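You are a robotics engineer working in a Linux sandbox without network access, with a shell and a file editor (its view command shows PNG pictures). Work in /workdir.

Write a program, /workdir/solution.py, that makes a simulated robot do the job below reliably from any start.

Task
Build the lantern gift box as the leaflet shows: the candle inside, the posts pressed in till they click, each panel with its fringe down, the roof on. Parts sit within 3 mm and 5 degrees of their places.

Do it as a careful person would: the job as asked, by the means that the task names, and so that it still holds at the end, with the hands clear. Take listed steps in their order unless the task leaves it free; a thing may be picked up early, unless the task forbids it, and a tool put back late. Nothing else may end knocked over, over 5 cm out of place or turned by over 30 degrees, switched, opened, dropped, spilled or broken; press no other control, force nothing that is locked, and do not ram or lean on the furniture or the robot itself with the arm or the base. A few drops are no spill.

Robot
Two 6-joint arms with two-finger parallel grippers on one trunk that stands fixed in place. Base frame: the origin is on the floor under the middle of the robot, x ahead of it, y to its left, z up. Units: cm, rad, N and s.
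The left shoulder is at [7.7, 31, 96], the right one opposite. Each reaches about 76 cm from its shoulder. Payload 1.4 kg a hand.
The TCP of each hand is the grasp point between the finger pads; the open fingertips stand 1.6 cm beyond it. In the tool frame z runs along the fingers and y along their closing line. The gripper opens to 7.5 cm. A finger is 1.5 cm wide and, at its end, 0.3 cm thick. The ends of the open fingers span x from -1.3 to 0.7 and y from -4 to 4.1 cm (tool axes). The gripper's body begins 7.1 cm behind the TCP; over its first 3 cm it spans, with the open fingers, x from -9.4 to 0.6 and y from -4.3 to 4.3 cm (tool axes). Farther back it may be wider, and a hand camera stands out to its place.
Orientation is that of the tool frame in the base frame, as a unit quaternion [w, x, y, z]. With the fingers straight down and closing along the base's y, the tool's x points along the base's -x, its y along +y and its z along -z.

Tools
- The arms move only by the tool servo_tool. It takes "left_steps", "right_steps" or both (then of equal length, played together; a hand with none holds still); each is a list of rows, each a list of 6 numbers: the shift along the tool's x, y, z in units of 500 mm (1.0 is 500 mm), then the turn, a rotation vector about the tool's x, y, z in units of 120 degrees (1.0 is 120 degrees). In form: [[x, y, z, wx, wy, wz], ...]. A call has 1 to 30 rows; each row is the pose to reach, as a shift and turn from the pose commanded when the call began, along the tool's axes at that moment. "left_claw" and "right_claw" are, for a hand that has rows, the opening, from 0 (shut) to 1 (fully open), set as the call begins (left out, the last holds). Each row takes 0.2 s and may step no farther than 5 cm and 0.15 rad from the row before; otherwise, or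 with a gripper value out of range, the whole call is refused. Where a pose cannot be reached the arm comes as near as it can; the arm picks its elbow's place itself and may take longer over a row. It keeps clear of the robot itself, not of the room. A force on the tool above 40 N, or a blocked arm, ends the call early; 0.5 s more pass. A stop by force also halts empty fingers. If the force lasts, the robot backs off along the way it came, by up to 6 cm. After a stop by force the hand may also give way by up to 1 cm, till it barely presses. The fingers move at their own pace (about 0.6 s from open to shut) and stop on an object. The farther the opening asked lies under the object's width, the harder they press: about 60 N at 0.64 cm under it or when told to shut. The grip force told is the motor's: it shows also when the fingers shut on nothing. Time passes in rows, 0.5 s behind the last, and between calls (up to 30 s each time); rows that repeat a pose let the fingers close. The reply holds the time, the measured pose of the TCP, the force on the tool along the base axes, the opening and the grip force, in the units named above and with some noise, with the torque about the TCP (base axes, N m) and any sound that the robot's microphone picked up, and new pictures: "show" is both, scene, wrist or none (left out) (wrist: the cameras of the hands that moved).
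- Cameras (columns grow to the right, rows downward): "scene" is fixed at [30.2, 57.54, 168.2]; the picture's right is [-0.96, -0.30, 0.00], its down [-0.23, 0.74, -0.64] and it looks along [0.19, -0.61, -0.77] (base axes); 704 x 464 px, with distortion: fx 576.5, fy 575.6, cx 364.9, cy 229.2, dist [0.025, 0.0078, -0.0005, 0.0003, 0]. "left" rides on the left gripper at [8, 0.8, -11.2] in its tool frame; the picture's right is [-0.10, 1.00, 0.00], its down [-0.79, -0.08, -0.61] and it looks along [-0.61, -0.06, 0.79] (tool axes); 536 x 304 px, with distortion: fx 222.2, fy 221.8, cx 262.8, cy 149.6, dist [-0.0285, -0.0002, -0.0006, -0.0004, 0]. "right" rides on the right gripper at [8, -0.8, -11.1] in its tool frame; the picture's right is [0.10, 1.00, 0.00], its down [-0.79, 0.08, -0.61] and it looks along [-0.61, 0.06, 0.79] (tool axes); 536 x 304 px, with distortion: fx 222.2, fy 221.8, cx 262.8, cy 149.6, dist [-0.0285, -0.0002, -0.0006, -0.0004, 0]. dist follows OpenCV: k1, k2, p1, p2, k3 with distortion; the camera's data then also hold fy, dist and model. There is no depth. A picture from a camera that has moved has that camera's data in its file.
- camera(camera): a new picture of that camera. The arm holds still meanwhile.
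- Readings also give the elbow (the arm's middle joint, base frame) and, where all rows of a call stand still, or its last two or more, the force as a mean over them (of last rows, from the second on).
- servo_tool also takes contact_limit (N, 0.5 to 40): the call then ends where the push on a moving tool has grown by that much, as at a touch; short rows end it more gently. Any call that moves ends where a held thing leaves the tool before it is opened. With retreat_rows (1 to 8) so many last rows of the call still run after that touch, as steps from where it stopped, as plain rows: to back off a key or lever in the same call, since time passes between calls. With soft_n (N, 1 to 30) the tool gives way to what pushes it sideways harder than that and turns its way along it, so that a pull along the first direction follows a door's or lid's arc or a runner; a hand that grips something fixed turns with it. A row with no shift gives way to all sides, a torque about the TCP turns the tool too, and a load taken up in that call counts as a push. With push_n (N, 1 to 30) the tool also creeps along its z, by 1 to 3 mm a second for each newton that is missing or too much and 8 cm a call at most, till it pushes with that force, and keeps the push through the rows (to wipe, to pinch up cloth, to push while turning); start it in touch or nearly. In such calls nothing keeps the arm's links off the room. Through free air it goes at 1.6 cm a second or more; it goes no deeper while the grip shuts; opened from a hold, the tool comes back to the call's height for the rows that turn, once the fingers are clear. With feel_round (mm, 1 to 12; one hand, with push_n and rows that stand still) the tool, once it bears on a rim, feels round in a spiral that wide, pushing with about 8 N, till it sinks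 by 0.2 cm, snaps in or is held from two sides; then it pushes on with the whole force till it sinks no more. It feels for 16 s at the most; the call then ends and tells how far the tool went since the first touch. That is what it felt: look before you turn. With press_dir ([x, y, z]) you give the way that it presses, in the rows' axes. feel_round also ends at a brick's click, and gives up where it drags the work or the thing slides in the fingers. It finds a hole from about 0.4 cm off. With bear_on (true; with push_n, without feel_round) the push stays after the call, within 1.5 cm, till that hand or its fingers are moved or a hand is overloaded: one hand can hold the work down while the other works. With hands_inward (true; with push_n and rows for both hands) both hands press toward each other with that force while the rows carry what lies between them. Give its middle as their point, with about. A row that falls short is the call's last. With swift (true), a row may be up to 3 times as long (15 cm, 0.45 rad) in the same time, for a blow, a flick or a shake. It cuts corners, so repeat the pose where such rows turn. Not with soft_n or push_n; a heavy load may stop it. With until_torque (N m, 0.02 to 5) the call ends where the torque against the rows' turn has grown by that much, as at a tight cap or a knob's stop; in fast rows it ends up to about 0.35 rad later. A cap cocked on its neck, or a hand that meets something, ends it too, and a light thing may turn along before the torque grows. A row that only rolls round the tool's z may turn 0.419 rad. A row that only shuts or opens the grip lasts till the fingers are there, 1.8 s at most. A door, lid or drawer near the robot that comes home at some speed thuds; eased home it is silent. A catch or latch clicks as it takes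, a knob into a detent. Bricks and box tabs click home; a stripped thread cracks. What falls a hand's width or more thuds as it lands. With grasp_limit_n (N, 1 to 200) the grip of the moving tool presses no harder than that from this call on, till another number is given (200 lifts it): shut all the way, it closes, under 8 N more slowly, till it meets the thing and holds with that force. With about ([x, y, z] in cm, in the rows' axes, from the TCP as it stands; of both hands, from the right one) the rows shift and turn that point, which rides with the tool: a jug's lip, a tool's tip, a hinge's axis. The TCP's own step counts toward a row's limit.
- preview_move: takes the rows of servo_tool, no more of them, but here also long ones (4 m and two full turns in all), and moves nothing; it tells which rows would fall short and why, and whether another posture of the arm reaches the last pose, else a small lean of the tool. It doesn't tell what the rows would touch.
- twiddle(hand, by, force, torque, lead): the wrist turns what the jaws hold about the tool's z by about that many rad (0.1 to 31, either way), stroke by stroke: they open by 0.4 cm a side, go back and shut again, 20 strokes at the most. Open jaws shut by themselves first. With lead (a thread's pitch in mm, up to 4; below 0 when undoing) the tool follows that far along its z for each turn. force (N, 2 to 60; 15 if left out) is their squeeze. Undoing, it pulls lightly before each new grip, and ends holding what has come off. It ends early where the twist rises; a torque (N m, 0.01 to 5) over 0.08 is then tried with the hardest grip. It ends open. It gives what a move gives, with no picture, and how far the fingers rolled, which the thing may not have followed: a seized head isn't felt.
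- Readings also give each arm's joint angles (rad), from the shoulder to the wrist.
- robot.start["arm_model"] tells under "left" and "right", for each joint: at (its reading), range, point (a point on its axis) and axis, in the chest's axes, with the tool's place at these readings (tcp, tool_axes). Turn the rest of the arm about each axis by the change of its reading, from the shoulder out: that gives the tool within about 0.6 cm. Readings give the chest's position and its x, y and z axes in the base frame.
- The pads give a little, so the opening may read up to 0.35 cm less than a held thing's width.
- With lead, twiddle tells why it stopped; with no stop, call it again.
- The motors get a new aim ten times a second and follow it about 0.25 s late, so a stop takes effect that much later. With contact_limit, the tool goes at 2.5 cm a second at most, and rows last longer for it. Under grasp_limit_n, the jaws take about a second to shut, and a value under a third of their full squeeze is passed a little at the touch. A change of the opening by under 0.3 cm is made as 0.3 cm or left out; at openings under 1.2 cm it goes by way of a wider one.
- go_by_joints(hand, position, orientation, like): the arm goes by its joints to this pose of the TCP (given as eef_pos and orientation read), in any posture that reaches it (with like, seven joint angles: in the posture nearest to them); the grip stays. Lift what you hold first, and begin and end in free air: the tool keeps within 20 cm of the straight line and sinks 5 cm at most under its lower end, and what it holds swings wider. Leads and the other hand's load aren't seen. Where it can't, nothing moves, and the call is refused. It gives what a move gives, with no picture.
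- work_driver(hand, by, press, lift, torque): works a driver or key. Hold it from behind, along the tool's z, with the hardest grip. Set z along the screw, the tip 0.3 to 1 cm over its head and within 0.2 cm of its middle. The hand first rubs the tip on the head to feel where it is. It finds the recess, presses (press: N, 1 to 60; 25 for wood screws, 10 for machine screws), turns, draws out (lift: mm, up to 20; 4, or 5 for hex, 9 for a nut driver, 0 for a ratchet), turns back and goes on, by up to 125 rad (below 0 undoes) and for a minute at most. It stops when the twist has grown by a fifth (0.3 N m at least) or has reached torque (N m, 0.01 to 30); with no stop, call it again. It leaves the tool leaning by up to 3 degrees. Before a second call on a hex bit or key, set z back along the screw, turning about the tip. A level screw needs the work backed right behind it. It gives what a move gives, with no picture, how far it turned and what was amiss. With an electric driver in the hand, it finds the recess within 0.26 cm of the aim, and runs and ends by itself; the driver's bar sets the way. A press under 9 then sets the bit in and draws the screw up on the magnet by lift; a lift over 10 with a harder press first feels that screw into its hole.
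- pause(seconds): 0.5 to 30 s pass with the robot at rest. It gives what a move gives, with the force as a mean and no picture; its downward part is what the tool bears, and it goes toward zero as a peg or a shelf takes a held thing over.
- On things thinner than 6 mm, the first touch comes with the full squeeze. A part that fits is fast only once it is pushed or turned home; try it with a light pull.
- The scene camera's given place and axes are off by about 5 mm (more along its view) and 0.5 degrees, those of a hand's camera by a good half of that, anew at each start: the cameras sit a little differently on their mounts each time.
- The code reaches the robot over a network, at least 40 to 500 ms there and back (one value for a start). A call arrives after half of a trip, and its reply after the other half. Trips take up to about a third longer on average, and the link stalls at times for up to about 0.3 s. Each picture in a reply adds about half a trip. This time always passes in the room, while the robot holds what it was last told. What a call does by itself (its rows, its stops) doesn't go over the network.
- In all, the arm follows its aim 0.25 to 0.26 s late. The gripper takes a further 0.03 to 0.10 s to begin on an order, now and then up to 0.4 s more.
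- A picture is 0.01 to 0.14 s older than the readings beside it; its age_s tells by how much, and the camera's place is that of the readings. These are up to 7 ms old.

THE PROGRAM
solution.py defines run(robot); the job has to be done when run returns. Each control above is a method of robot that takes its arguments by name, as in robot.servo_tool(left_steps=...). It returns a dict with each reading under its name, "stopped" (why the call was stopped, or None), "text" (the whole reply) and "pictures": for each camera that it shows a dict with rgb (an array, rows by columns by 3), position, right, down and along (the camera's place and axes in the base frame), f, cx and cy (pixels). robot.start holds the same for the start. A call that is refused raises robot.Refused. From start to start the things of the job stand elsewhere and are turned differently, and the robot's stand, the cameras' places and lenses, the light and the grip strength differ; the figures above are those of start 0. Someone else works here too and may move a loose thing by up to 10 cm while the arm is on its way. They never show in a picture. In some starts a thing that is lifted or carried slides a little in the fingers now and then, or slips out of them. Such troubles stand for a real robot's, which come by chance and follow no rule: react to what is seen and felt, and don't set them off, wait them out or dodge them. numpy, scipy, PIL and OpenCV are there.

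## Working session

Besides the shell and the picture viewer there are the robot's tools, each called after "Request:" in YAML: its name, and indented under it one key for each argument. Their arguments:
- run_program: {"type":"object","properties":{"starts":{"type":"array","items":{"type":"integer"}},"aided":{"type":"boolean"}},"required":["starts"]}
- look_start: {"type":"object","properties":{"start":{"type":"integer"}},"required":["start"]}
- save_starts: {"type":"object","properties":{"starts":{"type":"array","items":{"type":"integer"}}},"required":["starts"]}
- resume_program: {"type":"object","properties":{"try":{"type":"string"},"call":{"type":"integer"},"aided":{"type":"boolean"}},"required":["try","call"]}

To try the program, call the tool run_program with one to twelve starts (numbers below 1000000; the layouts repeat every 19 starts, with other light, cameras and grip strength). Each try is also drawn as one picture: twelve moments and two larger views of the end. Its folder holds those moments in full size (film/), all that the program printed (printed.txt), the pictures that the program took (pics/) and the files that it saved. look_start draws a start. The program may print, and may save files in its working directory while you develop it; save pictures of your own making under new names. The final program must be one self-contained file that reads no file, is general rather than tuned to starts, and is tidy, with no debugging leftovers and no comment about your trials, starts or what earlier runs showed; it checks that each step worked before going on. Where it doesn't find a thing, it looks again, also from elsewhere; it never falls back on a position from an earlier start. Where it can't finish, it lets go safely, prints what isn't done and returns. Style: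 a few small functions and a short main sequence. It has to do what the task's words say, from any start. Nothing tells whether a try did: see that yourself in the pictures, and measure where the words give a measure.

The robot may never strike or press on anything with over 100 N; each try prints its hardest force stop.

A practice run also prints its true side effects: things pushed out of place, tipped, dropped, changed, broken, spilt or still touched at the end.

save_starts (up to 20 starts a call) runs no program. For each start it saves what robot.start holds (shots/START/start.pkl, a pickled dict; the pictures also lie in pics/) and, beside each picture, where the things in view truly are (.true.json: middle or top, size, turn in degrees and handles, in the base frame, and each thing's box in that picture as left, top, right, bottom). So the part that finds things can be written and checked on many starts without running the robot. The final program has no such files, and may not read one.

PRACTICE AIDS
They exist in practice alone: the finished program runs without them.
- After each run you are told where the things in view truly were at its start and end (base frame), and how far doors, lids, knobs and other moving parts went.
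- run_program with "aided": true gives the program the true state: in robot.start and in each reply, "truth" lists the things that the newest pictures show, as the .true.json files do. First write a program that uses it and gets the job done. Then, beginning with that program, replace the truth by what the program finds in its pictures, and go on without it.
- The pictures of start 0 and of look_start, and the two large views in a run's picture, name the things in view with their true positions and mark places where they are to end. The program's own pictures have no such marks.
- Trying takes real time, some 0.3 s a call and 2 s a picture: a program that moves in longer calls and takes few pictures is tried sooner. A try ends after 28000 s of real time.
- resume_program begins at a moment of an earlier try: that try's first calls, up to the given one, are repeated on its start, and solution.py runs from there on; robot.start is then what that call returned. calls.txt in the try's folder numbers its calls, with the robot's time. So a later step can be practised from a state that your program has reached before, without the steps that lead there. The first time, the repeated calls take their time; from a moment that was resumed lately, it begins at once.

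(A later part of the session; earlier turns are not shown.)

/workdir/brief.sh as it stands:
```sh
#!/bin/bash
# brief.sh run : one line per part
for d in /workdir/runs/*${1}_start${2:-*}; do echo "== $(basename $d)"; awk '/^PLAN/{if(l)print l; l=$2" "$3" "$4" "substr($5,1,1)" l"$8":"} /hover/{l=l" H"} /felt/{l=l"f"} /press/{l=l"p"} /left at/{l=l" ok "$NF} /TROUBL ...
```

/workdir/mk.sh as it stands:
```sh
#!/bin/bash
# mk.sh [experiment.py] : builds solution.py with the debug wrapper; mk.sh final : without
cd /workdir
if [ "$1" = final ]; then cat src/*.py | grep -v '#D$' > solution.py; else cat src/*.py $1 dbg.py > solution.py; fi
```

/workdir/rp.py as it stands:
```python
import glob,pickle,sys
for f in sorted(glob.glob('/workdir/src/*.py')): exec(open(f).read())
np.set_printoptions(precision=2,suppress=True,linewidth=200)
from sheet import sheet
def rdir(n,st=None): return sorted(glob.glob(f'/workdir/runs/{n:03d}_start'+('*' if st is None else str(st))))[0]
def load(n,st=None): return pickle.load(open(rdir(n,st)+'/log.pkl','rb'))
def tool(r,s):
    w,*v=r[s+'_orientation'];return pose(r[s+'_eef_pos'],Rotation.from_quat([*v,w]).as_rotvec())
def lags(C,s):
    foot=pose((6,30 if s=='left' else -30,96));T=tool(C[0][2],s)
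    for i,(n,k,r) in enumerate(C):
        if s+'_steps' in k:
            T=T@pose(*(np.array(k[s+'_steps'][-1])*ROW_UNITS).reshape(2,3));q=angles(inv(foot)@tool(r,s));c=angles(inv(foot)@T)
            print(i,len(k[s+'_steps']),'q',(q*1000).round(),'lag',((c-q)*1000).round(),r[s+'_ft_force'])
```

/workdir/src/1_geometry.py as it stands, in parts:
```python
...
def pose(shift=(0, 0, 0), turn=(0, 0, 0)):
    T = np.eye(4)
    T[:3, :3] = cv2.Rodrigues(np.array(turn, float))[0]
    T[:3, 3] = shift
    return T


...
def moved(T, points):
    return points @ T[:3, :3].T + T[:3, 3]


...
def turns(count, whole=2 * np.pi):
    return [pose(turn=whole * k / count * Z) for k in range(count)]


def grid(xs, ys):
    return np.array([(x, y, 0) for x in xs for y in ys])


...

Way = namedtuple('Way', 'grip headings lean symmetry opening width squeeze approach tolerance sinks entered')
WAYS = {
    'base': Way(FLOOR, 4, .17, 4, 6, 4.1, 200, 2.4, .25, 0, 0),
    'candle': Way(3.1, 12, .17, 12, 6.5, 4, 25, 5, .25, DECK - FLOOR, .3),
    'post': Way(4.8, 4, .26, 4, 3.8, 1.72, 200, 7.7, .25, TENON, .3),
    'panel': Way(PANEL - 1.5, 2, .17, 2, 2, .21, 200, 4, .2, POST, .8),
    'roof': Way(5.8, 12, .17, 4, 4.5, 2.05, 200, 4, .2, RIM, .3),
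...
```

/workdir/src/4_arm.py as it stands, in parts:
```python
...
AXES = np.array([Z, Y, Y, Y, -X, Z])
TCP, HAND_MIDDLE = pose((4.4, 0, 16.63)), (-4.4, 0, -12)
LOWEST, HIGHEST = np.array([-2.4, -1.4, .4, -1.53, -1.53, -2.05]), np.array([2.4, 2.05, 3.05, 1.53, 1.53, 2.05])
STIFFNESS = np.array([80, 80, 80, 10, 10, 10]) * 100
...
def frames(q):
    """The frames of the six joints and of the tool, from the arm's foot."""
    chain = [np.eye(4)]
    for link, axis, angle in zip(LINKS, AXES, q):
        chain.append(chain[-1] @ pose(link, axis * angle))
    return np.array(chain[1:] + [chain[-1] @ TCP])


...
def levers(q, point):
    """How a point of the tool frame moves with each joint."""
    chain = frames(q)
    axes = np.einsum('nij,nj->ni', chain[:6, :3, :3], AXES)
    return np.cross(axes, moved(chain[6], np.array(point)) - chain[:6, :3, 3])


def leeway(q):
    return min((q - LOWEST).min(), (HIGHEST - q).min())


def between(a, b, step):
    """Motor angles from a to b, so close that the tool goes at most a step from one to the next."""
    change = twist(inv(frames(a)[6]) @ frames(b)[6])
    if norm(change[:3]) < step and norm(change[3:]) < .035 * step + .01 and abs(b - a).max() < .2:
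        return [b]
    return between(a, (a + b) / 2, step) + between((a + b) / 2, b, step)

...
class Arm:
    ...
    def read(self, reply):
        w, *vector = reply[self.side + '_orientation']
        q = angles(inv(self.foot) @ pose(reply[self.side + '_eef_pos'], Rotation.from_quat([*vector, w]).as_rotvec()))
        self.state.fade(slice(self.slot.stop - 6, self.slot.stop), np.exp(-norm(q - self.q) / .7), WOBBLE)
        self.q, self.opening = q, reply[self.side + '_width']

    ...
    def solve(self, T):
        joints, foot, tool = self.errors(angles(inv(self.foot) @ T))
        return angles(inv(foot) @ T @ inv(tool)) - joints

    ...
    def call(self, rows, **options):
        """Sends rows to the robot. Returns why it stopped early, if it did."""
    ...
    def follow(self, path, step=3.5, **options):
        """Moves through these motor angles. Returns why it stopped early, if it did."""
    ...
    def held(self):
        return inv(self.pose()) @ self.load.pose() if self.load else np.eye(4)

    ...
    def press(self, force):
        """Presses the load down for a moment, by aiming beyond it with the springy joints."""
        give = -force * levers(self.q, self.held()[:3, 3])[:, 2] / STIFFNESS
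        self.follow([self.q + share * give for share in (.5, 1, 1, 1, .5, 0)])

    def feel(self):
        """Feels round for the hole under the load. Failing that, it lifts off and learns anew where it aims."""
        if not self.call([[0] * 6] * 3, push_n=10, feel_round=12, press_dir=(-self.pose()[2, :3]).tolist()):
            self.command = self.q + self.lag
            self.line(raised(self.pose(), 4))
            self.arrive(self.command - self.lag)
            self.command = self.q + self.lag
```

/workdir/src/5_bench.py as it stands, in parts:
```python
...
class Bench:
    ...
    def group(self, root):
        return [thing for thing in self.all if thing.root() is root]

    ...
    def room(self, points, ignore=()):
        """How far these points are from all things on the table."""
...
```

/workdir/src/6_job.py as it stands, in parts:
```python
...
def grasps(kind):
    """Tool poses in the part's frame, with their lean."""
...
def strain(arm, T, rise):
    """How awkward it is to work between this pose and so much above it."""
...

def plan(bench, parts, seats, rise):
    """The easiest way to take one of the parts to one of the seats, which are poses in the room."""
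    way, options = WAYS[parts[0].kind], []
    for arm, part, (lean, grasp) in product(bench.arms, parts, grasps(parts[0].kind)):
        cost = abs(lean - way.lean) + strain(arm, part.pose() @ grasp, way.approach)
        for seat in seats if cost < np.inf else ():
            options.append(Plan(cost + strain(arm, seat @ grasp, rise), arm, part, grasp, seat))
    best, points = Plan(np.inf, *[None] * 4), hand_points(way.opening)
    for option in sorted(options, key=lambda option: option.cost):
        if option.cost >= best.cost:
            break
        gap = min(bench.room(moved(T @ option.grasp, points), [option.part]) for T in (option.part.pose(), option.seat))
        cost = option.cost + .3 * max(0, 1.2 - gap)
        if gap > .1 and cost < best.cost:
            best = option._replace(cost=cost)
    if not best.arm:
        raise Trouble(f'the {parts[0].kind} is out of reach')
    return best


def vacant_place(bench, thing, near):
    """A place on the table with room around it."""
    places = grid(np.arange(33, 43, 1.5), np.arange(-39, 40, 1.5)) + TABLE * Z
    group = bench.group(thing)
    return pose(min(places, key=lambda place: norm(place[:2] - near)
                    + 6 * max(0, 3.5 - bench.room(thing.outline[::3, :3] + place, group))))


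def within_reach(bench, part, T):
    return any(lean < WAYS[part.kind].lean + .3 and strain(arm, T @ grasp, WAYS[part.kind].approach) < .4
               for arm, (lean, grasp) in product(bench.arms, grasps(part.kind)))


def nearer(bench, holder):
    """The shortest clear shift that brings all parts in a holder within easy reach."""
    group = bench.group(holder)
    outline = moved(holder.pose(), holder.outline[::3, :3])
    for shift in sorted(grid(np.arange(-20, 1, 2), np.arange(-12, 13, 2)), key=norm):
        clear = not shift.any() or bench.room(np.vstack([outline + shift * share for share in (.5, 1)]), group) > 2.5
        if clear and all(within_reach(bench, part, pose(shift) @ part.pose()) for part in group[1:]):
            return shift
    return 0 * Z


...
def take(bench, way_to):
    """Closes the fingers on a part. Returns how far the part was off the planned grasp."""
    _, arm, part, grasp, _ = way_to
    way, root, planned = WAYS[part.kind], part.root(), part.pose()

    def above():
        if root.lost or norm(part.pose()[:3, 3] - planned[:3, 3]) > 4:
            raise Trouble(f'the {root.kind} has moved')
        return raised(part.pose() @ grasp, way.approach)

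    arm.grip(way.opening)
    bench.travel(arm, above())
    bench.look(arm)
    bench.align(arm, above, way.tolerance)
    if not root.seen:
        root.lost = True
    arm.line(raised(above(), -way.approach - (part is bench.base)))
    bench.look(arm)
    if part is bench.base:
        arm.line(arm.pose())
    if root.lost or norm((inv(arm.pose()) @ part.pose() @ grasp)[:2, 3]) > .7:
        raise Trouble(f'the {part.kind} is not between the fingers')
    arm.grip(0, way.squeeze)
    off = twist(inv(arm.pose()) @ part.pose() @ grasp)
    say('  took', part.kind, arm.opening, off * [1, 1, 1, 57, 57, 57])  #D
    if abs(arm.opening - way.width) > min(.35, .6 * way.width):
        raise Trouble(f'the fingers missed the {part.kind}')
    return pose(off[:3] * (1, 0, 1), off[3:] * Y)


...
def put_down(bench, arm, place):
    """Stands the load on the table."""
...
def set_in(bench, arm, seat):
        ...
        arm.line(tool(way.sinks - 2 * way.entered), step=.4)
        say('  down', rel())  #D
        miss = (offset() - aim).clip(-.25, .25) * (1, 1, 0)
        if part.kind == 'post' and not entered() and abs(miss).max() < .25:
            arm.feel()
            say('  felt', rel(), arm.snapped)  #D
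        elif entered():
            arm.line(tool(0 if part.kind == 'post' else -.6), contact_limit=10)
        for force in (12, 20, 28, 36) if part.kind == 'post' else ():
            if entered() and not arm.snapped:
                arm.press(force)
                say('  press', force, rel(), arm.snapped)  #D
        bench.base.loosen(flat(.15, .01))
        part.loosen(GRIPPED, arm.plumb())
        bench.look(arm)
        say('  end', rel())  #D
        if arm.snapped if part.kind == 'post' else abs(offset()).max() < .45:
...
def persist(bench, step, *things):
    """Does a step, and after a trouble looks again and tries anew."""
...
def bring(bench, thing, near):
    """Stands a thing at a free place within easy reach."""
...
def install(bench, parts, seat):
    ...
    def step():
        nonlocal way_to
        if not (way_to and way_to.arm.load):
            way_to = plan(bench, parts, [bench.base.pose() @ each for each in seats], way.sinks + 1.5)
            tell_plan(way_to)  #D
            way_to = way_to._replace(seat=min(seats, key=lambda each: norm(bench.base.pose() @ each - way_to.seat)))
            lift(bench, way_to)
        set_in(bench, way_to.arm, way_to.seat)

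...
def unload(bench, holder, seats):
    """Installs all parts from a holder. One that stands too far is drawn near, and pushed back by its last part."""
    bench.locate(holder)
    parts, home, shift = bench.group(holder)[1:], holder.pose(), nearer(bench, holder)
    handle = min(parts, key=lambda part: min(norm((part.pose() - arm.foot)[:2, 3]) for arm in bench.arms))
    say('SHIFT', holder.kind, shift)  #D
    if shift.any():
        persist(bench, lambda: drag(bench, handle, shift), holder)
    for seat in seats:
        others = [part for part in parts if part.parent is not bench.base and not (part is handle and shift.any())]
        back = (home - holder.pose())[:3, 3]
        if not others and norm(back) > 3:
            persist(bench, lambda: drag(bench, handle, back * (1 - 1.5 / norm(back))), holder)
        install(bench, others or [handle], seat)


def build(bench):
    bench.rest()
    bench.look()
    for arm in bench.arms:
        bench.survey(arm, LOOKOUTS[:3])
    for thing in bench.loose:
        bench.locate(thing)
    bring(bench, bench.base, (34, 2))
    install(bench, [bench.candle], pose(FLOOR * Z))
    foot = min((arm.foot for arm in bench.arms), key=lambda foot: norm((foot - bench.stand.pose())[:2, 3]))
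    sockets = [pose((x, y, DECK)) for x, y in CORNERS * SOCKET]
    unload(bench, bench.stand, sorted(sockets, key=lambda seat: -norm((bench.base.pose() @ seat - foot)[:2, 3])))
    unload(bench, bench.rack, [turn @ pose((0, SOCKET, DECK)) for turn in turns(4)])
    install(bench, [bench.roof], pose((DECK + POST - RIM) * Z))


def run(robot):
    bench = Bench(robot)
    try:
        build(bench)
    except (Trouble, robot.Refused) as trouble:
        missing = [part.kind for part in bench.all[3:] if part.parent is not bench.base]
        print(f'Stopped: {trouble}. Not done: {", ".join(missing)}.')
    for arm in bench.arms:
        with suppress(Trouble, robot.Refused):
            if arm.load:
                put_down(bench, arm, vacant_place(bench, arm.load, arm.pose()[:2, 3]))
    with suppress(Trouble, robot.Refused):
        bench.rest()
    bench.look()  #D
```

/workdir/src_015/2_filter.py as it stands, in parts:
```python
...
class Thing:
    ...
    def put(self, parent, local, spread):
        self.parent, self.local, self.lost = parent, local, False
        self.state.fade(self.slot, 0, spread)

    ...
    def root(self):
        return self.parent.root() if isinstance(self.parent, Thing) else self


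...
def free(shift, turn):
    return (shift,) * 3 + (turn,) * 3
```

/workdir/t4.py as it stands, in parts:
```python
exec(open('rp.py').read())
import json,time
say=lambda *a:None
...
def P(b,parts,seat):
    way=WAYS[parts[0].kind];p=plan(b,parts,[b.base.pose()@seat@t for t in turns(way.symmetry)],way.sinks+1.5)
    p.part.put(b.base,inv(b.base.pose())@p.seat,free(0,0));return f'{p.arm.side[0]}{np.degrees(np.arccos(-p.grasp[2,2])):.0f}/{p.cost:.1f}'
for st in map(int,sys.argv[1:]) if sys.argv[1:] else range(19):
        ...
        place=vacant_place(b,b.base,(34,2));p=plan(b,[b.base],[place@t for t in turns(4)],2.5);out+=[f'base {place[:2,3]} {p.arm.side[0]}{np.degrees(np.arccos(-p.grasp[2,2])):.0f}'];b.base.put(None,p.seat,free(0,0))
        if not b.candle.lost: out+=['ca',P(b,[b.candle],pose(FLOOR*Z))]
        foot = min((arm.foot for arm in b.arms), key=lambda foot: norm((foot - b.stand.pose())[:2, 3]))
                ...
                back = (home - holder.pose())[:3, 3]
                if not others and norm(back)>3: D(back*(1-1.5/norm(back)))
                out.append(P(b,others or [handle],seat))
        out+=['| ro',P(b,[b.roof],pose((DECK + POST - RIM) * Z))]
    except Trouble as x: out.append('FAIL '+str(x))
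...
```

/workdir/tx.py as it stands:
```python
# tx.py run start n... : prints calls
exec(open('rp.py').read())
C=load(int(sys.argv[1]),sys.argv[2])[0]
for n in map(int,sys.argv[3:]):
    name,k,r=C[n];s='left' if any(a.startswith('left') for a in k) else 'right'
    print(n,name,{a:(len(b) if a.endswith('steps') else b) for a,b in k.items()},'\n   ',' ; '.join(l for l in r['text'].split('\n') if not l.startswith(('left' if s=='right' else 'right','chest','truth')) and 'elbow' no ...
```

```bash
cd /workdir
python3 - <<'E'
p='src/4_arm.py';s=open(p).read()
s=s.replace('''def leeway(q):
    return min((q - LOWEST).min(), (HIGHEST - q).min())
''','''def leeway(q):
    """How far the joints are from their ends, or the hand's camera from the trunk."""
    ahead, _, up = moved(frames(q)[6], np.array(HAND_EYE))
    return min((q - LOWEST).min(), (HIGHEST - q).min(), max(ahead - 13.5, up + 9) / 25)


def pressing(q, point, force):
    """The aim at which the springy joints press a point of the tool frame down with this force."""
    return q - force * levers(q, point)[:, 2] / STIFFNESS
''')
s=s.replace("TCP, HAND_MIDDLE = pose((4.4, 0, 16.63)), (-4.4, 0, -12)","TCP, HAND_MIDDLE, HAND_EYE = pose((4.4, 0, 16.63)), (-4.4, 0, -12), (8, 0, -11.2)")
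s=s.replace('''        """Presses the load down for a moment, by aiming beyond it with the springy joints."""
        give = -force * levers(self.q, self.held()[:3, 3])[:, 2] / STIFFNESS
        self.follow([self.q + share * give for share in (.5, 1, 1, 1, .5, 0)])
''','''        self.follow([pressing(self.q, self.held()[:3, 3], share * force) for share in (.5, 1, 1, 1, .5, 0)])
''')
s=s.replace('''        if not self.call([[0] * 6] * 3, push_n=10, feel_round=12, press_dir=(-self.pose()[2, :3]).tolist()):
''','''        stopped = self.call([[0] * 6] * 3, push_n=10, feel_round=12, press_dir=(-self.pose()[2, :3]).tolist())
        if not stopped:
''')
open(p,'w').write(s)
p='src/6_job.py';s=open(p).read()
s=s.replace('''def plan(bench, parts, seats, rise):''','''def plan(bench, parts, seats, rise, force=0):''')
s=s.replace('''        gap = min(bench.room(moved(T @ option.grasp''','''        if leeway(pressing(option.arm.solve(option.seat @ option.grasp), inv(option.grasp)[:3, 3], force)) < .03:
            continue
        gap = min(bench.room(moved(T @ option.grasp''')
s=s.replace("for each in seats], way.sinks + 1.5)","for each in seats], way.sinks + 1.5, max(way.presses, default=0))")
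s=s.replace("for force in (12, 20, 28, 36) if part.kind == 'post' else ():","for force in way.presses:")
s=s.replace("    if root.lost or norm((inv(arm.pose()) @ part.pose() @ grasp)[:2, 3]) > .7:","    if root.lost or norm((inv(arm.pose()) @ part.pose() @ grasp)[:2, 3]) > 3 * way.tolerance:")
s=s.replace("bring(bench, bench.base, (34, 2))","bring(bench, bench.base, (36, 0))")
open(p,'w').write(s)
p='src/1_geometry.py';s=open(p).read()
s=s.replace("sinks entered')","sinks entered presses', defaults=[()])").replace("TENON, .3)","TENON, .3, (12, 20, 28, 36))").replace("2.4, .25, 0, 0)","2.4, .4, 0, 0)")
open(p,'w').write(s)
s=open('t4.py').read()
s=s.replace("way.sinks+1.5)","way.sinks+1.5,max(way.presses,default=0))").replace("(34,2)","(float(os.environ['BX']),0)").replace("import json,time","import json,time,os")
s=s.replace("        if not b.candle.lost: out+=","""        def BR(t):
            if not within_reach(b,t,t.pose()):
                pl=vacant_place(b,t,(36,24*np.sign(t.pose()[1,3])));p=plan(b,[t],[pl@u for u in turns(WAYS[t.kind].symmetry)],2.5);t.put(None,p.seat,free(0,0));out.append(f'B{np.degrees(np.arccos(-p.grasp[2,2])):.0f}{pl[:2,3].astype(int)}')
        if not b.candle.lost: BR(b.candle);out+=""").replace("        out+=['| ro'","        BR(b.roof);out+=['| ro'").replace("/{p.cost:.1f}","")
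open('t4.py','w').write(s)
E
(BX=34.5 python3 t4.py > /tmp/a.txt 2>&1 &  BX=36 python3 t4.py > /tmp/b.txt 2>&1; wait); cat /tmp/a.txt; echo; cat /tmp/b.txt
```

```text
 0 base [34.5  0. ] r10 B45[36 24] ca l10 | st [0 0] r15 r15 r15 r20 | ra [0 0] l15 l15 l10 l20 | ro r15 4s
 1 base [34.5 -1.5] l10 ca l10 | st [0 0] r15 r15 r15 r15 | ra [-4  0] D10 l20 l15 l15 D10 l10 | ro r10 4s
 2 base [33. -3.] r10 ca l10 | st [0 0] r15 r15 r15 r15 | ra [-6  2] D15 l15 l20 l30 D10 l20 | ro r15 4s
 3 base [34.5  0. ] l10 ca l10 | st [0 0] r15 r15 r20 r20 | ra [-8  2] D10 l10 l10 l20 D10 l15 | ro r20 4s
 4 base [34.5  0. ] l15 ca l10 | st [0 0] r15 r15 r15 r25 | ra [0 0] l15 l10 l10 l15 | ro r10 4s
 5 base [34.5  0. ] l25 B35[36 27] ca l10 | st [0 0] l15 l15 l15 l15 | ra [0 0] l15 l10 l10 l15 | ro r10 4s
 6 base [34.5  0. ] l10 ca l10 | st [0 0] r15 r15 r15 r15 | ra [0 0] l10 l15 l15 l10 | ro r10 4s
 7 base [34.5  1.5] r10 ca l20 | st [0 0] r20 r25 r35 r40 | ra [0 0] l10 l10 l10 l10 | ro r10 4s
 8 base [34.5  0. ] l10 ca l10 | st [0 0] r15 r20 r15 r25 | ra [0 0] l15 l10 l10 l15 | ro r10 4s
 9 base [34.5  0. ] l50 ca r20 | st [0 0] r15 r15 r20 r15 | ra [0 0] l15 l15 l10 l10 | ro r20 3s
10 base [33.  0.] l10 ca l10 | st [0 0] r15 r15 r20 r25 | ra [0 0] l10 l10 l15 l15 | ro r25 3s
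11 base [34.5  0. ] l15 ca l10 | st [0 0] r15 r15 r20 r25 | ra [0 0] l15 l10 l10 l15 | ro r20 3s
12 base [34.5 -1.5] r10 ca l35 | st [0 0] r15 r20 r20 r30 | ra [0 0] l10 l10 l20 l15 B50[ 36 -24] | ro r10 4s
13 base [34.5  0. ] l10 ca l20 | st [-12  -4] D50 r25 r25 r35 D45 r45 | ra [0 0] l15 l15 l10 l10 | ro r10 5s
14 base [34.5  0. ] l10 B45[36 24] ca l10 | st [0 0] r20 r15 r30 r25 | ra [0 0] l15 l15 l10 l30 | ro r10 4s
15 base [34.5  0. ] l10 ca l10 | st [0 0] r20 r20 r35 r35 | ra [0 0] l10 l15 l15 l10 | ro r10 3s
16 base [34.5  0. ] r10 ca l10 | st [0 0] r15 r15 r15 r15 | ra [-8  4] D10 l10 l10 l15 D10 l15 | ro r10 4s
17 base [34.5  0. ] l20 ca l10 | st [0 0] r15 r15 r15 r15 | ra [-4  0] D10 l10 l20 l35 D10 l10 | ro r10 4s
18 base [34.5  0. ] r55 ca r10 | st [0 0] r15 r15 r15 r15 | ra [0 0] l10 l10 l20 l30 | ro r30 3s

 0 base [36.  0.] r10 B45[36 24] ca l10 | st [0 0] r15 r15 r15 r20 | ra [0 0] l15 l15 l10 l20 | ro r15 4s
 1 base [36.  -1.5] l10 ca l10 | st [0 0] r15 r15 r15 r15 | ra [-4  0] D10 l20 l20 l15 D10 l10 | ro r10 4s
 2 base [34.5 -3. ] r10 ca l10 | st [0 0] r15 r15 r15 r15 | ra [-6  2] D15 l20 l20 l30 D10 l25 | ro r15 4s
 3 base [36.  0.] l10 ca l10 | st [0 0] r15 r15 r20 r20 | ra [-8  2] D10 l10 l10 l20 D10 l15 | ro r20 4s
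 4 base [34.5  0. ] l15 ca l10 | st [0 0] r15 r15 r15 r25 | ra [0 0] l15 l10 l10 l15 | ro r10 4s
 5 base [34.5  0. ] l25 B35[36 27] ca l10 | st [0 0] l15 l15 l15 l15 | ra [0 0] l15 l10 l10 l15 | ro r10 4s
 6 base [36.  0.] l10 ca l10 | st [0 0] r15 r15 r15 r15 | ra [0 0] l10 l15 l15 l10 | ro r10 4s
 7 base [34.5  1.5] r10 ca l20 | st [0 0] r20 r25 r35 r40 | ra [0 0] l10 l10 l10 l10 | ro r10 4s
 8 base [36.  0.] l10 ca l10 | st [0 0] r15 r20 r15 r25 | ra [0 0] l15 l10 l10 l15 | ro r10 4s
 9 base [36.  0.] l50 ca r20 | st [0 0] r15 r15 r20 r15 | ra [0 0] l15 l15 l10 l10 | ro r20 3s
10 base [33.  0.] l10 ca l10 | st [0 0] r15 r15 r20 r25 | ra [0 0] l10 l10 l15 l15 | ro r25 3s
11 base [36.  0.] l15 ca l10 | st [0 0] r15 r15 r20 r25 | ra [0 0] l15 l10 l10 l15 | ro r20 3s
12 base [36.  -1.5] r10 ca l35 | st [0 0] r15 r20 r20 r30 | ra [0 0] l10 l10 l20 l20 B50[ 36 -24] | ro r10 4s
13 base [36.  0.] l10 ca l20 | st [-12  -4] D50 r25 r25 r35 D45 r45 | ra [0 0] l15 l15 l10 l10 | ro r10 5s
14 base [36.  0.] l10 B45[36 24] ca l10 | st [0 0] r20 r15 r25 r30 | ra [0 0] l15 l15 l10 l30 | ro r10 4s
15 base [36.  0.] l10 ca l10 | st [0 0] r20 r20 r35 r35 | ra [0 0] l10 l15 l15 l10 | ro r10 3s
16 base [36.  0.] r10 ca l10 | st [0 0] r15 r15 r15 r15 | ra [-8  4] D10 l10 l10 l15 D10 l15 | ro r10 4s
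17 base [36.  0.] l20 ca l10 | st [0 0] r15 r15 r15 r15 | ra [-4  0] D10 l15 l20 l30 D10 l10 | ro r10 4s
18 base [34.5  0. ] r55 ca r10 | st [0 0] r15 r15 r15 r15 | ra [0 0] l10 l10 l20 l30 | ro r30 3s
```

```bash
cd /workdir && python3 - <<'E'
p='src/6_job.py';s=open(p).read()
a=s.index("def within_reach(");b=s.index("def nearer(")
s=s[:a]+'''def within_reach(bench, part, T, limit=.35):
    way = WAYS[part.kind]
    return any(lean - way.lean < limit and lean - way.lean + strain(arm, T @ grasp, way.approach) < limit
               for arm, (lean, grasp) in product(bench.arms, grasps(part.kind)))


'''+s[b:]
s=s.replace('''    for shift in sorted(grid(np.arange(-20, 1, 2), np.arange(-12, 13, 2)), key=norm):''','''    for limit, shift in product((.3, .5), sorted(grid(np.arange(-20, 1, 2), np.arange(-12, 13, 2)), key=norm)):''')
s=s.replace("pose(shift) @ part.pose()) for part","pose(shift) @ part.pose(), limit) for part")
s=s.replace("if not others and norm(back) > 3:","if not others and norm(back) > 3.5:").replace("1 - 1.5 / norm(back)","1 - 2.5 / norm(back)")
open(p,'w').write(s)
E
sed -i 's/norm(back)>3:/norm(back)>3.5:/; s/1-1.5/1-2.5/' t4.py
(BX=36 python3 t4.py 0 1 2 3 4 5 6 7 8 9 > /tmp/a.txt 2>&1 &  BX=36 python3 t4.py 10 11 12 13 14 15 16 17 18 > /tmp/b.txt 2>&1; wait); cat /tmp/a.txt /tmp/b.txt
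```

```text
 0 base [36.  0.] r10 B45[36 24] ca l10 | st [0 0] r15 r15 r15 r20 | ra [-2  0] D10 l15 l15 l15 l10 | ro r15 4s
 1 base [36.  -1.5] l10 ca l10 | st [0 0] r15 r15 r15 r15 | ra [-4  0] D10 l20 l20 l15 D10 l10 | ro r10 4s
 2 base [34.5 -3. ] r10 ca l10 | st [0 0] r15 r15 r15 r15 | ra [-10   0] D15 l20 l10 l20 D10 l25 | ro r15 4s
 3 base [36.  0.] l10 ca l10 | st [0 0] r15 r15 r20 r20 | ra [-10   0] D10 l10 l10 l20 D10 l15 | ro r20 4s
 4 base [34.5  0. ] l15 ca l10 | st [0 0] r15 r15 r15 r25 | ra [0 0] l15 l10 l10 l15 | ro r10 3s
 5 base [34.5  0. ] l25 B35[36 27] ca l10 | st [0 0] l15 l15 l15 l15 | ra [0 0] l15 l10 l10 l15 | ro r10 4s
 6 base [36.  0.] l10 ca l10 | st [0 0] r15 r15 r15 r15 | ra [0 0] l10 l15 l15 l10 | ro r10 4s
 7 base [34.5  1.5] r10 ca l20 | st [-2 12] D20 l15 l15 l20 D15 l20 | ra [0 0] l10 l10 l10 l10 | ro r10 4s
 8 base [36.  0.] l10 ca l10 | st [0 0] r15 r20 r15 r25 | ra [0 0] l15 l10 l10 l15 | ro r10 4s
 9 base [36.  0.] l50 ca r20 | st [0 0] r15 r15 r20 r15 | ra [0 0] l15 l15 l10 l10 | ro r20 3s
10 base [33.  0.] l10 ca l10 | st [0 0] r15 r15 r20 r25 | ra [0 0] l10 l10 l15 l15 | ro r25 3s
11 base [36.  0.] l15 ca l10 | st [0 0] r15 r15 r20 r25 | ra [0 0] l15 l10 l10 l15 | ro r20 3s
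12 base [36.  -1.5] r10 B35[36 24] ca l10 | st [0 0] r15 r20 r20 r30 | ra [0 0] l10 l10 l20 l20 B50[ 36 -24] | ro r10 5s
13 base [36.  0.] l10 ca l20 | st [-14  -6] D50 r20 r25 r25 D40 r40 | ra [0 0] l15 l15 l10 l10 | ro r10 5s
14 base [36.  0.] l10 B45[36 24] ca l10 | st [0 0] r20 r15 r25 r30 | ra [-2  0] D10 l15 l15 l15 l10 | ro r10 4s
15 base [36.  0.] l10 ca l10 | st [-2  0] D20 r20 r30 r30 r15 | ra [0 0] l10 l15 l15 l10 | ro r10 3s
16 base [36.  0.] r10 ca l10 | st [0 0] r15 r15 r15 r15 | ra [-8  4] D10 l10 l10 l15 D10 l15 | ro r10 4s
17 base [36.  0.] l20 ca l10 | st [0 0] r15 r15 r15 r15 | ra [-8  0] D10 l15 l15 l15 D10 l10 | ro r10 4s
18 base [34.5  0. ] r55 ca r10 | st [0 0] r15 r15 r15 r15 | ra [-2  4] D10 l10 l10 l20 D10 l15 B30[ 33 -31] | ro r10 4s
```

```bash
cd /workdir && python3 - <<'E'
p='src/6_job.py';s=open(p).read()
s=s.replace("pose(shift) @ part.pose(), limit) for part in group[1:]):","pose(shift) @ part.pose(), limit + .12 * (not shift.any()))\n                         for part in group[1:]):")
s=s.replace("""                put_down(bench, arm, vacant_place(bench, arm.load, arm.pose()[:2, 3]))""","""                persist(bench, lambda: put_down(bench, arm, vacant_place(bench, arm.load, (40, arm.foot[1, 3]))))""")
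open(p,'w').write(s)
E
BX=36 python3 t4.py 0 7 14 15 18; ./mk.sh
```

```text
 0 base [36.  0.] r10 B45[36 24] ca l10 | st [0 0] r15 r15 r15 r20 | ra [-2  0] D10 l15 l15 l15 l10 | ro r15 4s
 7 base [34.5  1.5] r10 ca l20 | st [0 0] r20 r25 r35 r40 | ra [0 0] l10 l10 l10 l10 | ro r10 3s
14 base [36.  0.] l10 B45[36 24] ca l10 | st [0 0] r20 r15 r25 r30 | ra [-2  0] D10 l15 l15 l15 l10 | ro r10 4s
15 base [36.  0.] l10 ca l10 | st [0 0] r20 r20 r35 r35 | ra [0 0] l10 l15 l15 l10 | ro r10 3s
18 base [34.5  0. ] r55 ca r10 | st [0 0] r15 r15 r15 r15 | ra [-2  4] D10 l10 l10 l20 D10 l15 B30[ 33 -31] | ro r10 4s
```

Request:
run_program:
  starts: [59,62,64,66,69,70,72,75]
  aided: true

```text
start 59: the program ran to its end; ended at 750 s after 358 calls; force stops 0; side effects: none; picture: runs/018_start59/film.png
truly, at the start (base frame, cm): lantern base middle [52.3, -7.2, 75.2], turned -86.0 degrees; battery candle middle [43.7, 11.1, 76.8], turned -104.0 degrees; lantern panel middle [52.1, 11.5, 79.6], turned -79.0 degrees; lantern panel middle [55.7, 12.2, 79.6], turned -79.0 degrees; lantern panel middle [59.3, 12.9, 79.6], turned -79.0 degrees; lantern panel middle [63.0, 13.6, 79.6], turned -79.0 degrees; lantern roof middle [55.7, -43.5, 77.5], turned -15.0 degrees; lantern post middle [38.8, -23.8, 80.5], turned -73.0 degrees; lantern post middle [44.1, -22.2, 80.5], turned -73.0 degrees; lantern post middle [40.4, -29.2, 80.5], turned -73.0 degrees; lantern post middle [45.7, -27.6, 80.5], turned -73.0 degrees; post stand middle [42.2, -25.7, 75.1], turned -73.0 degrees; yellow gift soap middle [39.0, 61.5, 75.6], turned 0.0 degrees; red gift tray right inner wall middle [37.0, 71.7, 74.1], turned to 0.0 degrees (shut 90.0, open 0.0); red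 gift tray right wall top middle [37.0, 74.5, 74.1], turned to 0.0 degrees (shut 90.0, open 0.0); red gift tray right front ear middle [27.4, 77.0, 74.1], turned to 0.0 degrees (shut 90.0, open 0.0)
truly, at the end (base frame, cm): lantern base middle [34.5, -3.3, 75.2], turned -89.0 degrees; battery candle middle [34.5, -3.3, 78.5], turned -163.0 degrees; lantern panel middle [39.1, -3.2, 81.2], turned -89.0 degrees; lantern panel middle [34.4, 1.3, 81.2], turned 1.0 degrees; lantern panel middle [29.9, -3.5, 81.2], turned -89.0 degrees; lantern panel middle [34.6, -7.9, 81.2], turned 1.0 degrees; lantern roof middle [34.6, -3.3, 89.1], turned 91.0 degrees; lantern post middle [29.8, 1.2, 80.7], turned 1.0 degrees; lantern post middle [39.0, 1.3, 80.7], turned 0.0 degrees; lantern post middle [30.0, -8.0, 80.7], turned 1.0 degrees; lantern post middle [39.2, -7.8, 80.7], turned -89.0 degrees; post stand middle [41.8, -25.8, 75.1], turned -73.0 degrees
truly, parts that move: red gift tray right inner wall turns from 90 (shut) to 0 (open) degrees: 0 at the start, 0 to 0 on the way, 0 at the end; red gift tray right wall top turns from 90 (shut) to 0 (open) degrees: 0 at the start, 0 to 0 on the way, 0 at the end; red gift tray right front ear turns from 90 (shut) to 0 (open) degrees: 0 at the start, 0 to 0 on the way, 0 at the end; red gift tray right outer wall turns from 90 (shut) to 0 (open) degrees: 0 at the start, 0 to 0 on the way, 0 at the end; red gift tray right back ear turns from 90 (shut) to 0 (open) degrees: 0 at the start, 0 to 0 on the way, 0 at the end

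start 62: the program ran to its end; ended at 597 s after 312 calls; force stops 0; side effects: none; picture: runs/018_start62/film.png
truly, at the start (base frame, cm): lantern base middle [62.2, 24.2, 75.2], turned -20.0 degrees; battery candle middle [61.4, 47.9, 76.8], turned -128.0 degrees; lantern panel middle [38.4, 43.7, 79.6], turned -108.0 degrees; lantern panel middle [41.9, 42.5, 79.6], turned -108.0 degrees; lantern panel middle [45.4, 41.4, 79.6], turned -108.0 degrees; lantern panel middle [49.0, 40.2, 79.6], turned -108.0 degrees; lantern roof middle [48.1, -13.7, 77.5], turned -105.0 degrees; lantern post middle [34.9, 18.5, 80.5], turned -93.0 degrees; lantern post middle [40.5, 18.2, 80.5], turned -93.0 degrees; lantern post middle [34.7, 12.9, 80.5], turned -93.0 degrees; lantern post middle [40.3, 12.7, 80.5], turned -93.0 degrees; panel rack middle [43.7, 41.9, 75.2], turned -108.0 degrees; post stand middle [37.6, 15.6, 75.1], turned -93.0 degrees
truly, at the end (base frame, cm): lantern base middle [33.9, 0.3, 75.2], turned -90.0 degrees; battery candle middle [33.8, 0.2, 78.5], turned 86.0 degrees; lantern panel middle [33.9, 4.8, 81.2], turned -180.0 degrees; lantern panel middle [29.3, 0.3, 81.2], turned 90.0 degrees; lantern panel middle [33.9, -4.3, 81.2], turned -180.0 degrees; lantern panel middle [38.6, 0.3, 81.2], turned 90.0 degrees; lantern roof middle [34.0, 0.2, 89.1], turned -90.0 degrees; lantern post middle [38.5, 4.9, 80.7], turned -90.0 degrees; lantern post middle [38.5, -4.3, 80.7], turned -179.0 degrees; lantern post middle [29.3, 4.8, 80.7], turned -180.0 degrees; lantern post middle [29.3, -4.4, 80.7], turned -179.0 degrees; panel rack middle [43.4, 42.0, 75.2], turned -108.0 degrees

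start 64: the program ran to its end; ended at 614 s after 296 calls; force stops 0; side effects: none; picture: runs/018_start64/film.png
truly, at the start (base frame, cm): lantern base middle [36.3, 10.5, 75.2], turned 78.0 degrees; battery candle middle [56.8, 19.4, 76.8], turned 104.0 degrees; lantern panel middle [38.2, 25.4, 79.6], turned -82.0 degrees; lantern panel middle [41.9, 25.9, 79.6], turned -82.0 degrees; lantern panel middle [45.6, 26.4, 79.6], turned -82.0 degrees; lantern panel middle [49.2, 27.0, 79.6], turned -82.0 degrees; lantern roof middle [46.0, -20.6, 77.5], turned 124.0 degrees; lantern post middle [48.9, 1.5, 80.5], turned -70.0 degrees; lantern post middle [54.1, 3.4, 80.5], turned -70.0 degrees; lantern post middle [50.8, -3.7, 80.5], turned -70.0 degrees; lantern post middle [56.0, -1.9, 80.5], turned -70.0 degrees; panel rack middle [43.7, 26.2, 75.2], turned -82.0 degrees; post stand middle [52.5, -0.2, 75.1], turned -70.0 degrees
truly, at the end (base frame, cm): lantern base middle [33.6, 1.7, 75.2], turned 90.0 degrees; battery candle middle [33.6, 1.7, 78.5], turned 13.0 degrees; lantern panel middle [29.0, 1.7, 81.2], turned -90.0 degrees; lantern panel middle [33.7, -2.9, 81.2], turned 0.0 degrees; lantern panel middle [38.3, 1.7, 81.2], turned -89.0 degrees; lantern panel middle [33.6, 6.3, 81.2], turned 0.0 degrees; lantern roof middle [33.7, 1.8, 89.1], turned -180.0 degrees; lantern post middle [29.0, 6.3, 80.7], turned 1.0 degrees; lantern post middle [29.1, -2.9, 80.7], turned 1.0 degrees; lantern post middle [38.2, 6.3, 80.7], turned 0.0 degrees; lantern post middle [38.3, -2.9, 80.7], turned 0.0 degrees; panel rack middle [43.4, 26.1, 75.2], turned -82.0 degrees

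start 66: the program ran to its end; ended at 526 s after 282 calls; force stops 0; side effects: none; picture: runs/018_start66/film.png
truly, at the start (base frame, cm): lantern base middle [63.8, 5.4, 75.2], turned -92.0 degrees; battery candle middle [52.0, -4.0, 76.8], turned 85.0 degrees; lantern panel middle [38.8, 17.8, 79.6], turned -102.0 degrees; lantern panel middle [42.5, 17.0, 79.6], turned -102.0 degrees; lantern panel middle [46.1, 16.2, 79.6], turned -102.0 degrees; lantern panel middle [49.7, 15.5, 79.6], turned -102.0 degrees; lantern roof middle [57.1, -39.7, 77.5], turned 73.0 degrees; lantern post middle [49.8, -16.4, 80.5], turned -104.0 degrees; lantern post middle [55.3, -17.8, 80.5], turned -104.0 degrees; lantern post middle [48.4, -21.8, 80.5], turned -104.0 degrees; lantern post middle [53.9, -23.2, 80.5], turned -104.0 degrees; yellow gift soap middle [44.0, 66.5, 75.6], turned 0.0 degrees; panel rack middle [44.3, 16.6, 75.2], turned -102.0 degrees; red gift tray right inner wall middle [42.0, 76.7, 74.1], turned to 0.0 degrees (shut 90.0, open 0.0)
truly, at the end (base frame, cm): lantern base middle [36.2, 0.2, 75.2], turned -180.0 degrees; battery candle middle [36.3, 0.2, 78.5], turned 83.0 degrees; lantern panel middle [40.8, 0.2, 81.2], turned -90.0 degrees; lantern panel middle [36.2, 4.8, 81.2], turned 0.0 degrees; lantern panel middle [31.7, 0.1, 81.2], turned -90.0 degrees; lantern panel middle [36.2, -4.4, 81.2], turned 0.0 degrees; lantern roof middle [36.3, 0.1, 89.1], turned 90.0 degrees; lantern post middle [40.8, 4.8, 80.7], turned -180.0 degrees; lantern post middle [31.7, -4.5, 80.7], turned 0.0 degrees; lantern post middle [40.9, -4.4, 80.7], turned -179.0 degrees; lantern post middle [31.6, 4.7, 80.7], turned 0.0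 degrees; yellow gift soap middle [44.0, 66.5, 75.6], turned 0.0 degrees; red gift tray right inner wall middle [42.0, 76.7, 74.1], turned to 0.0 degrees (shut 90.0, open 0.0); red gift tray right front ear middle [32.4, 82.0, 74.1], turned to 0.0 degrees (shut 90.0, open 0.0); red gift tray right wall top middle [42.0, 79.5, 74.1], turned to 0.0 degrees (shut 90.0, open 0.0); red gift tray right outer wall middle [42.0, 82.3, 74.1], turned to 0.0 degrees (shut 90.0, open 0.0)
truly, parts that move: red gift tray right inner wall turns from 90 (shut) to 0 (open) degrees: 0 at the start, 0 to 0 on the way, 0 at the end; red gift tray right front ear turns from 90 (shut) to 0 (open) degrees: 0 at the start, 0 to 0 on the way, 0 at the end; red gift tray right wall top turns from 90 (shut) to 0 (open) degrees: 0 at the start, 0 to 0 on the way, 0 at the end; red gift tray right outer wall turns from 90 (shut) to 0 (open) degrees: 0 at the start, 0 to 0 on the way, 0 at the end

start 69: the program ran to its end; ended at 735 s after 317 calls; force stops 0; side effects: none; picture: runs/018_start69/film.png
truly, at the start (base frame, cm): lantern base middle [46.7, -5.0, 75.2], turned -5.0 degrees; battery candle middle [61.0, 18.4, 76.8], turned 91.0 degrees; lantern panel middle [40.5, 14.5, 79.6], turned -77.0 degrees; lantern panel middle [44.1, 15.3, 79.6], turned -77.0 degrees; lantern panel middle [47.7, 16.1, 79.6], turned -77.0 degrees; lantern panel middle [51.3, 17.0, 79.6], turned -77.0 degrees; lantern roof middle [65.5, -4.8, 77.5], turned 5.0 degrees; lantern post middle [54.2, -18.2, 80.5], turned -117.0 degrees; lantern post middle [59.1, -20.7, 80.5], turned -117.0 degrees; lantern post middle [51.6, -23.1, 80.5], turned -117.0 degrees; lantern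 post middle [56.6, -25.7, 80.5], turned -117.0 degrees; yellow gift soap middle [44.0, 66.5, 75.6], turned 0.0 degrees; panel rack middle [45.9, 15.7, 75.2], turned -77.0 degrees; red gift tray right inner wall middle [42.0, 76.7, 74.1], turned to 0.0 degrees (shut 90.0, open 0.0); red gift tray right front ear middle [32.4, 82.0, 74.1], turned to 0.0 degrees (shut 90.0, open 0.0); red gift tray right wall top middle [42.0, 79.5, 74.1], turned to 0.0 degrees (shut 90.0, open 0.0)
truly, at the end (base frame, cm): lantern base middle [36.0, -2.4, 75.2], turned -1.0 degrees; battery candle middle [36.1, -2.4, 78.5], turned 148.0 degrees; lantern panel middle [31.5, -2.3, 81.2], turned -91.0 degrees; lantern panel middle [36.0, -7.1, 81.2], turned -1.0 degrees; lantern panel middle [40.6, -2.5, 81.2], turned -91.0 degrees; lantern panel middle [36.1, 2.2, 81.2], turned -1.0 degrees; lantern roof middle [36.1, -2.4, 89.1], turned -1.0 degrees; lantern post middle [31.5, 2.3, 80.7], turned -1.0 degrees; lantern post middle [31.4, -6.9, 80.7], turned -2.0 degrees; lantern post middle [40.7, 2.1, 80.7], turned -91.0 degrees; lantern post middle [40.6, -7.1, 80.7], turned -90.0 degrees; yellow gift soap middle [44.0, 66.5, 75.6], turned 0.0 degrees; red gift tray right inner wall middle [42.0, 76.7, 74.1], turned to 0.0 degrees (shut 90.0, open 0.0); red gift tray right front ear middle [32.4, 82.0, 74.1], turned to 0.0 degrees (shut 90.0, open 0.0); red gift tray right wall top middle [42.0, 79.5, 74.1], turned to 0.0 degrees (shut 90.0, open 0.0)
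truly, parts that move: red gift tray right inner wall turns from 90 (shut) to 0 (open) degrees: 0 at the start, 0 to 0 on the way, 0 at the end; red gift tray right front ear turns from 90 (shut) to 0 (open) degrees: 0 at the start, 0 to 0 on the way, 0 at the end; red gift tray right wall top turns from 90 (shut) to 0 (open) degrees: 0 at the start, 0 to 0 on the way, 0 at the end; red gift tray right outer wall turns from 90 (shut) to 0 (open) degrees: 0 at the start, 0 to 0 on the way, 0 at the end

start 70: the program ran to its end; ended at 765 s after 323 calls; force stops 0; side effects: none; picture: runs/018_start70/film.png
truly, at the start (base frame, cm): lantern base middle [41.6, 4.3, 75.2], turned 178.0 degrees; battery candle middle [58.7, 30.3, 76.8], turned 28.0 degrees; lantern panel middle [40.5, 27.2, 79.6], turned -118.0 degrees; lantern panel middle [43.7, 25.5, 79.6], turned -118.0 degrees; lantern panel middle [47.0, 23.8, 79.6], turned -118.0 degrees; lantern panel middle [50.3, 22.0, 79.6], turned -118.0 degrees; lantern roof middle [41.9, -30.4, 77.5], turned 146.0 degrees; lantern post middle [63.5, 0.3, 80.5], turned -94.0 degrees; lantern post middle [69.1, -0.1, 80.5], turned -94.0 degrees; lantern post middle [63.1, -5.3, 80.5], turned -94.0 degrees; lantern post middle [68.7, -5.7, 80.5], turned -94.0 degrees; panel rack middle [45.4, 24.6, 75.2], turned -118.0 degrees; yellow gift soap middle [44.0, 76.5, 75.6], turned 0.0 degrees; post stand middle [66.1, -2.7, 75.1], turned -94.0 degrees
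truly, at the end (base frame, cm): lantern base middle [35.5, 0.1, 75.2], turned 180.0 degrees; battery candle middle [35.5, 0.2, 78.5], turned 29.0 degrees; lantern panel middle [35.5, 4.7, 81.2], turned 180.0 degrees; lantern panel middle [30.9, 0.1, 81.2], turned 90.0 degrees; lantern panel middle [35.4, -4.6, 81.2], turned 180.0 degrees; lantern panel middle [40.1, 0.0, 81.2], turned 90.0 degrees; lantern roof middle [35.5, 0.0, 89.1], turned -180.0 degrees; lantern post middle [40.1, 4.7, 80.7], turned -1.0 degrees; lantern post middle [30.9, 4.7, 80.7], turned 0.0 degrees; lantern post middle [30.9, -4.5, 80.7], turned 0.0 degrees; lantern post middle [40.1, -4.5, 80.7], turned -90.0 degrees; panel rack middle [45.1, 24.8, 75.2], turned -118.0 degrees

start 72: the program ran to its end; ended at 580 s after 288 calls; force stops 0; side effects: none; picture: runs/018_start72/film.png
truly, at the start (base frame, cm): lantern base middle [51.7, 7.8, 75.2], turned 112.0 degrees; battery candle middle [54.2, 41.5, 76.8], turned -39.0 degrees; lantern panel middle [39.7, 24.6, 79.6], turned -75.0 degrees; lantern panel middle [43.3, 25.5, 79.6], turned -75.0 degrees; lantern panel middle [46.9, 26.5, 79.6], turned -75.0 degrees; lantern panel middle [50.5, 27.5, 79.6], turned -75.0 degrees; lantern roof middle [34.4, -23.1, 77.5], turned -25.0 degrees; lantern post middle [52.7, -8.1, 80.5], turned -63.0 degrees; lantern post middle [57.7, -5.5, 80.5], turned -63.0 degrees; lantern post middle [55.3, -13.1, 80.5], turned -63.0 degrees; lantern post middle [60.3, -10.5, 80.5], turned -63.0 degrees; panel rack middle [45.1, 26.0, 75.2], turned -75.0 degrees; post stand middle [56.5, -9.3, 75.1], turned -63.0 degrees
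truly, at the end (base frame, cm): lantern base middle [36.3, 0.9, 75.2], turned 91.0 degrees; battery candle middle [36.4, 0.9, 78.5], turned -70.0 degrees; lantern panel middle [36.2, 5.4, 81.2], turned 1.0 degrees; lantern panel middle [31.6, 0.9, 81.2], turned -89.0 degrees; lantern panel middle [36.3, -3.8, 81.2], turned 1.0 degrees; lantern panel middle [40.9, 1.0, 81.2], turned -90.0 degrees; lantern roof middle [36.3, 0.8, 89.1], turned 1.0 degrees; lantern post middle [40.8, 5.5, 80.7], turned 0.0 degrees; lantern post middle [40.9, -3.7, 80.7], turned 1.0 degrees; lantern post middle [31.6, 5.4, 80.7], turned 1.0 degrees; lantern post middle [31.7, -3.8, 80.7], turned 1.0 degrees; panel rack middle [44.8, 25.9, 75.2], turned -75.0 degrees

start 75: the program ran to its end; ended at 545 s after 292 calls; force stops 0; side effects: none; picture: runs/018_start75/film.png
truly, at the start (base frame, cm): lantern base middle [68.0, -7.3, 75.2], turned -85.0 degrees; battery candle middle [51.5, -11.9, 76.8], turned 79.0 degrees; lantern panel middle [45.8, 10.9, 79.6], turned -74.0 degrees; lantern panel middle [49.4, 11.9, 79.6], turned -74.0 degrees; lantern panel middle [52.9, 12.9, 79.6], turned -74.0 degrees; lantern panel middle [56.5, 13.8, 79.6], turned -74.0 degrees; lantern roof middle [60.1, -44.7, 77.5], turned -171.0 degrees; lantern post middle [45.5, -23.4, 80.5], turned -59.0 degrees; lantern post middle [50.3, -20.5, 80.5], turned -59.0 degrees; lantern post middle [48.3, -28.2, 80.5], turned -59.0 degrees; lantern post middle [53.2, -25.4, 80.5], turned -59.0 degrees; yellow gift soap middle [49.0, 61.5, 75.6], turned 0.0 degrees; red gift tray right inner wall middle [47.0, 71.7, 74.1], turned to 0.0 degrees (shut 90.0, open 0.0); red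 gift tray right front ear middle [37.4, 77.0, 74.1], turned to 0.0 degrees (shut 90.0, open 0.0); panel rack middle [51.1, 12.4, 75.2], turned -74.0 degrees; post stand middle [49.3, -24.4, 75.1], turned -59.0 degrees
truly, at the end (base frame, cm): lantern base middle [35.8, 0.3, 75.2], turned 0.0 degrees; battery candle middle [35.8, 0.4, 78.5], turned 112.0 degrees; lantern panel middle [48.8, 21.7, 74.1], turned -74.0 degrees; lantern panel middle [31.2, 0.4, 81.2], turned -90.0 degrees; lantern panel middle [35.8, -4.3, 81.2], turned 0.0 degrees; lantern panel middle [40.4, 0.3, 81.2], turned -90.0 degrees; lantern roof middle [60.1, -44.7, 77.5], turned -171.0 degrees; lantern post middle [40.4, -4.2, 80.7], turned -89.0 degrees; lantern post middle [40.3, 5.0, 80.7], turned -1.0 degrees; lantern post middle [31.2, -4.3, 80.7], turned 0.0 degrees; lantern post middle [31.1, 4.9, 80.7], turned 0.0 degrees; yellow gift soap middle [49.0, 61.5, 75.6], turned 0.0 degrees
truly, parts that move: red gift tray right inner wall turns from 90 (shut) to 0 (open) degrees: 0 at the start, 0 to 0 on the way, 0 at the end; red gift tray right front ear turns from 90 (shut) to 0 (open) degrees: 0 at the start, 0 to 0 on the way, 0 at the end; red gift tray right wall top turns from 90 (shut) to 0 (open) degrees: 0 at the start, 0 to 0 on the way, 0 at the end; red gift tray right outer wall turns from 90 (shut) to 0 (open) degrees: 0 at the start, 0 to 0 on the way, 0 at the end
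Stopped: the fingers missed the panel. Not done: roof, panel.
```

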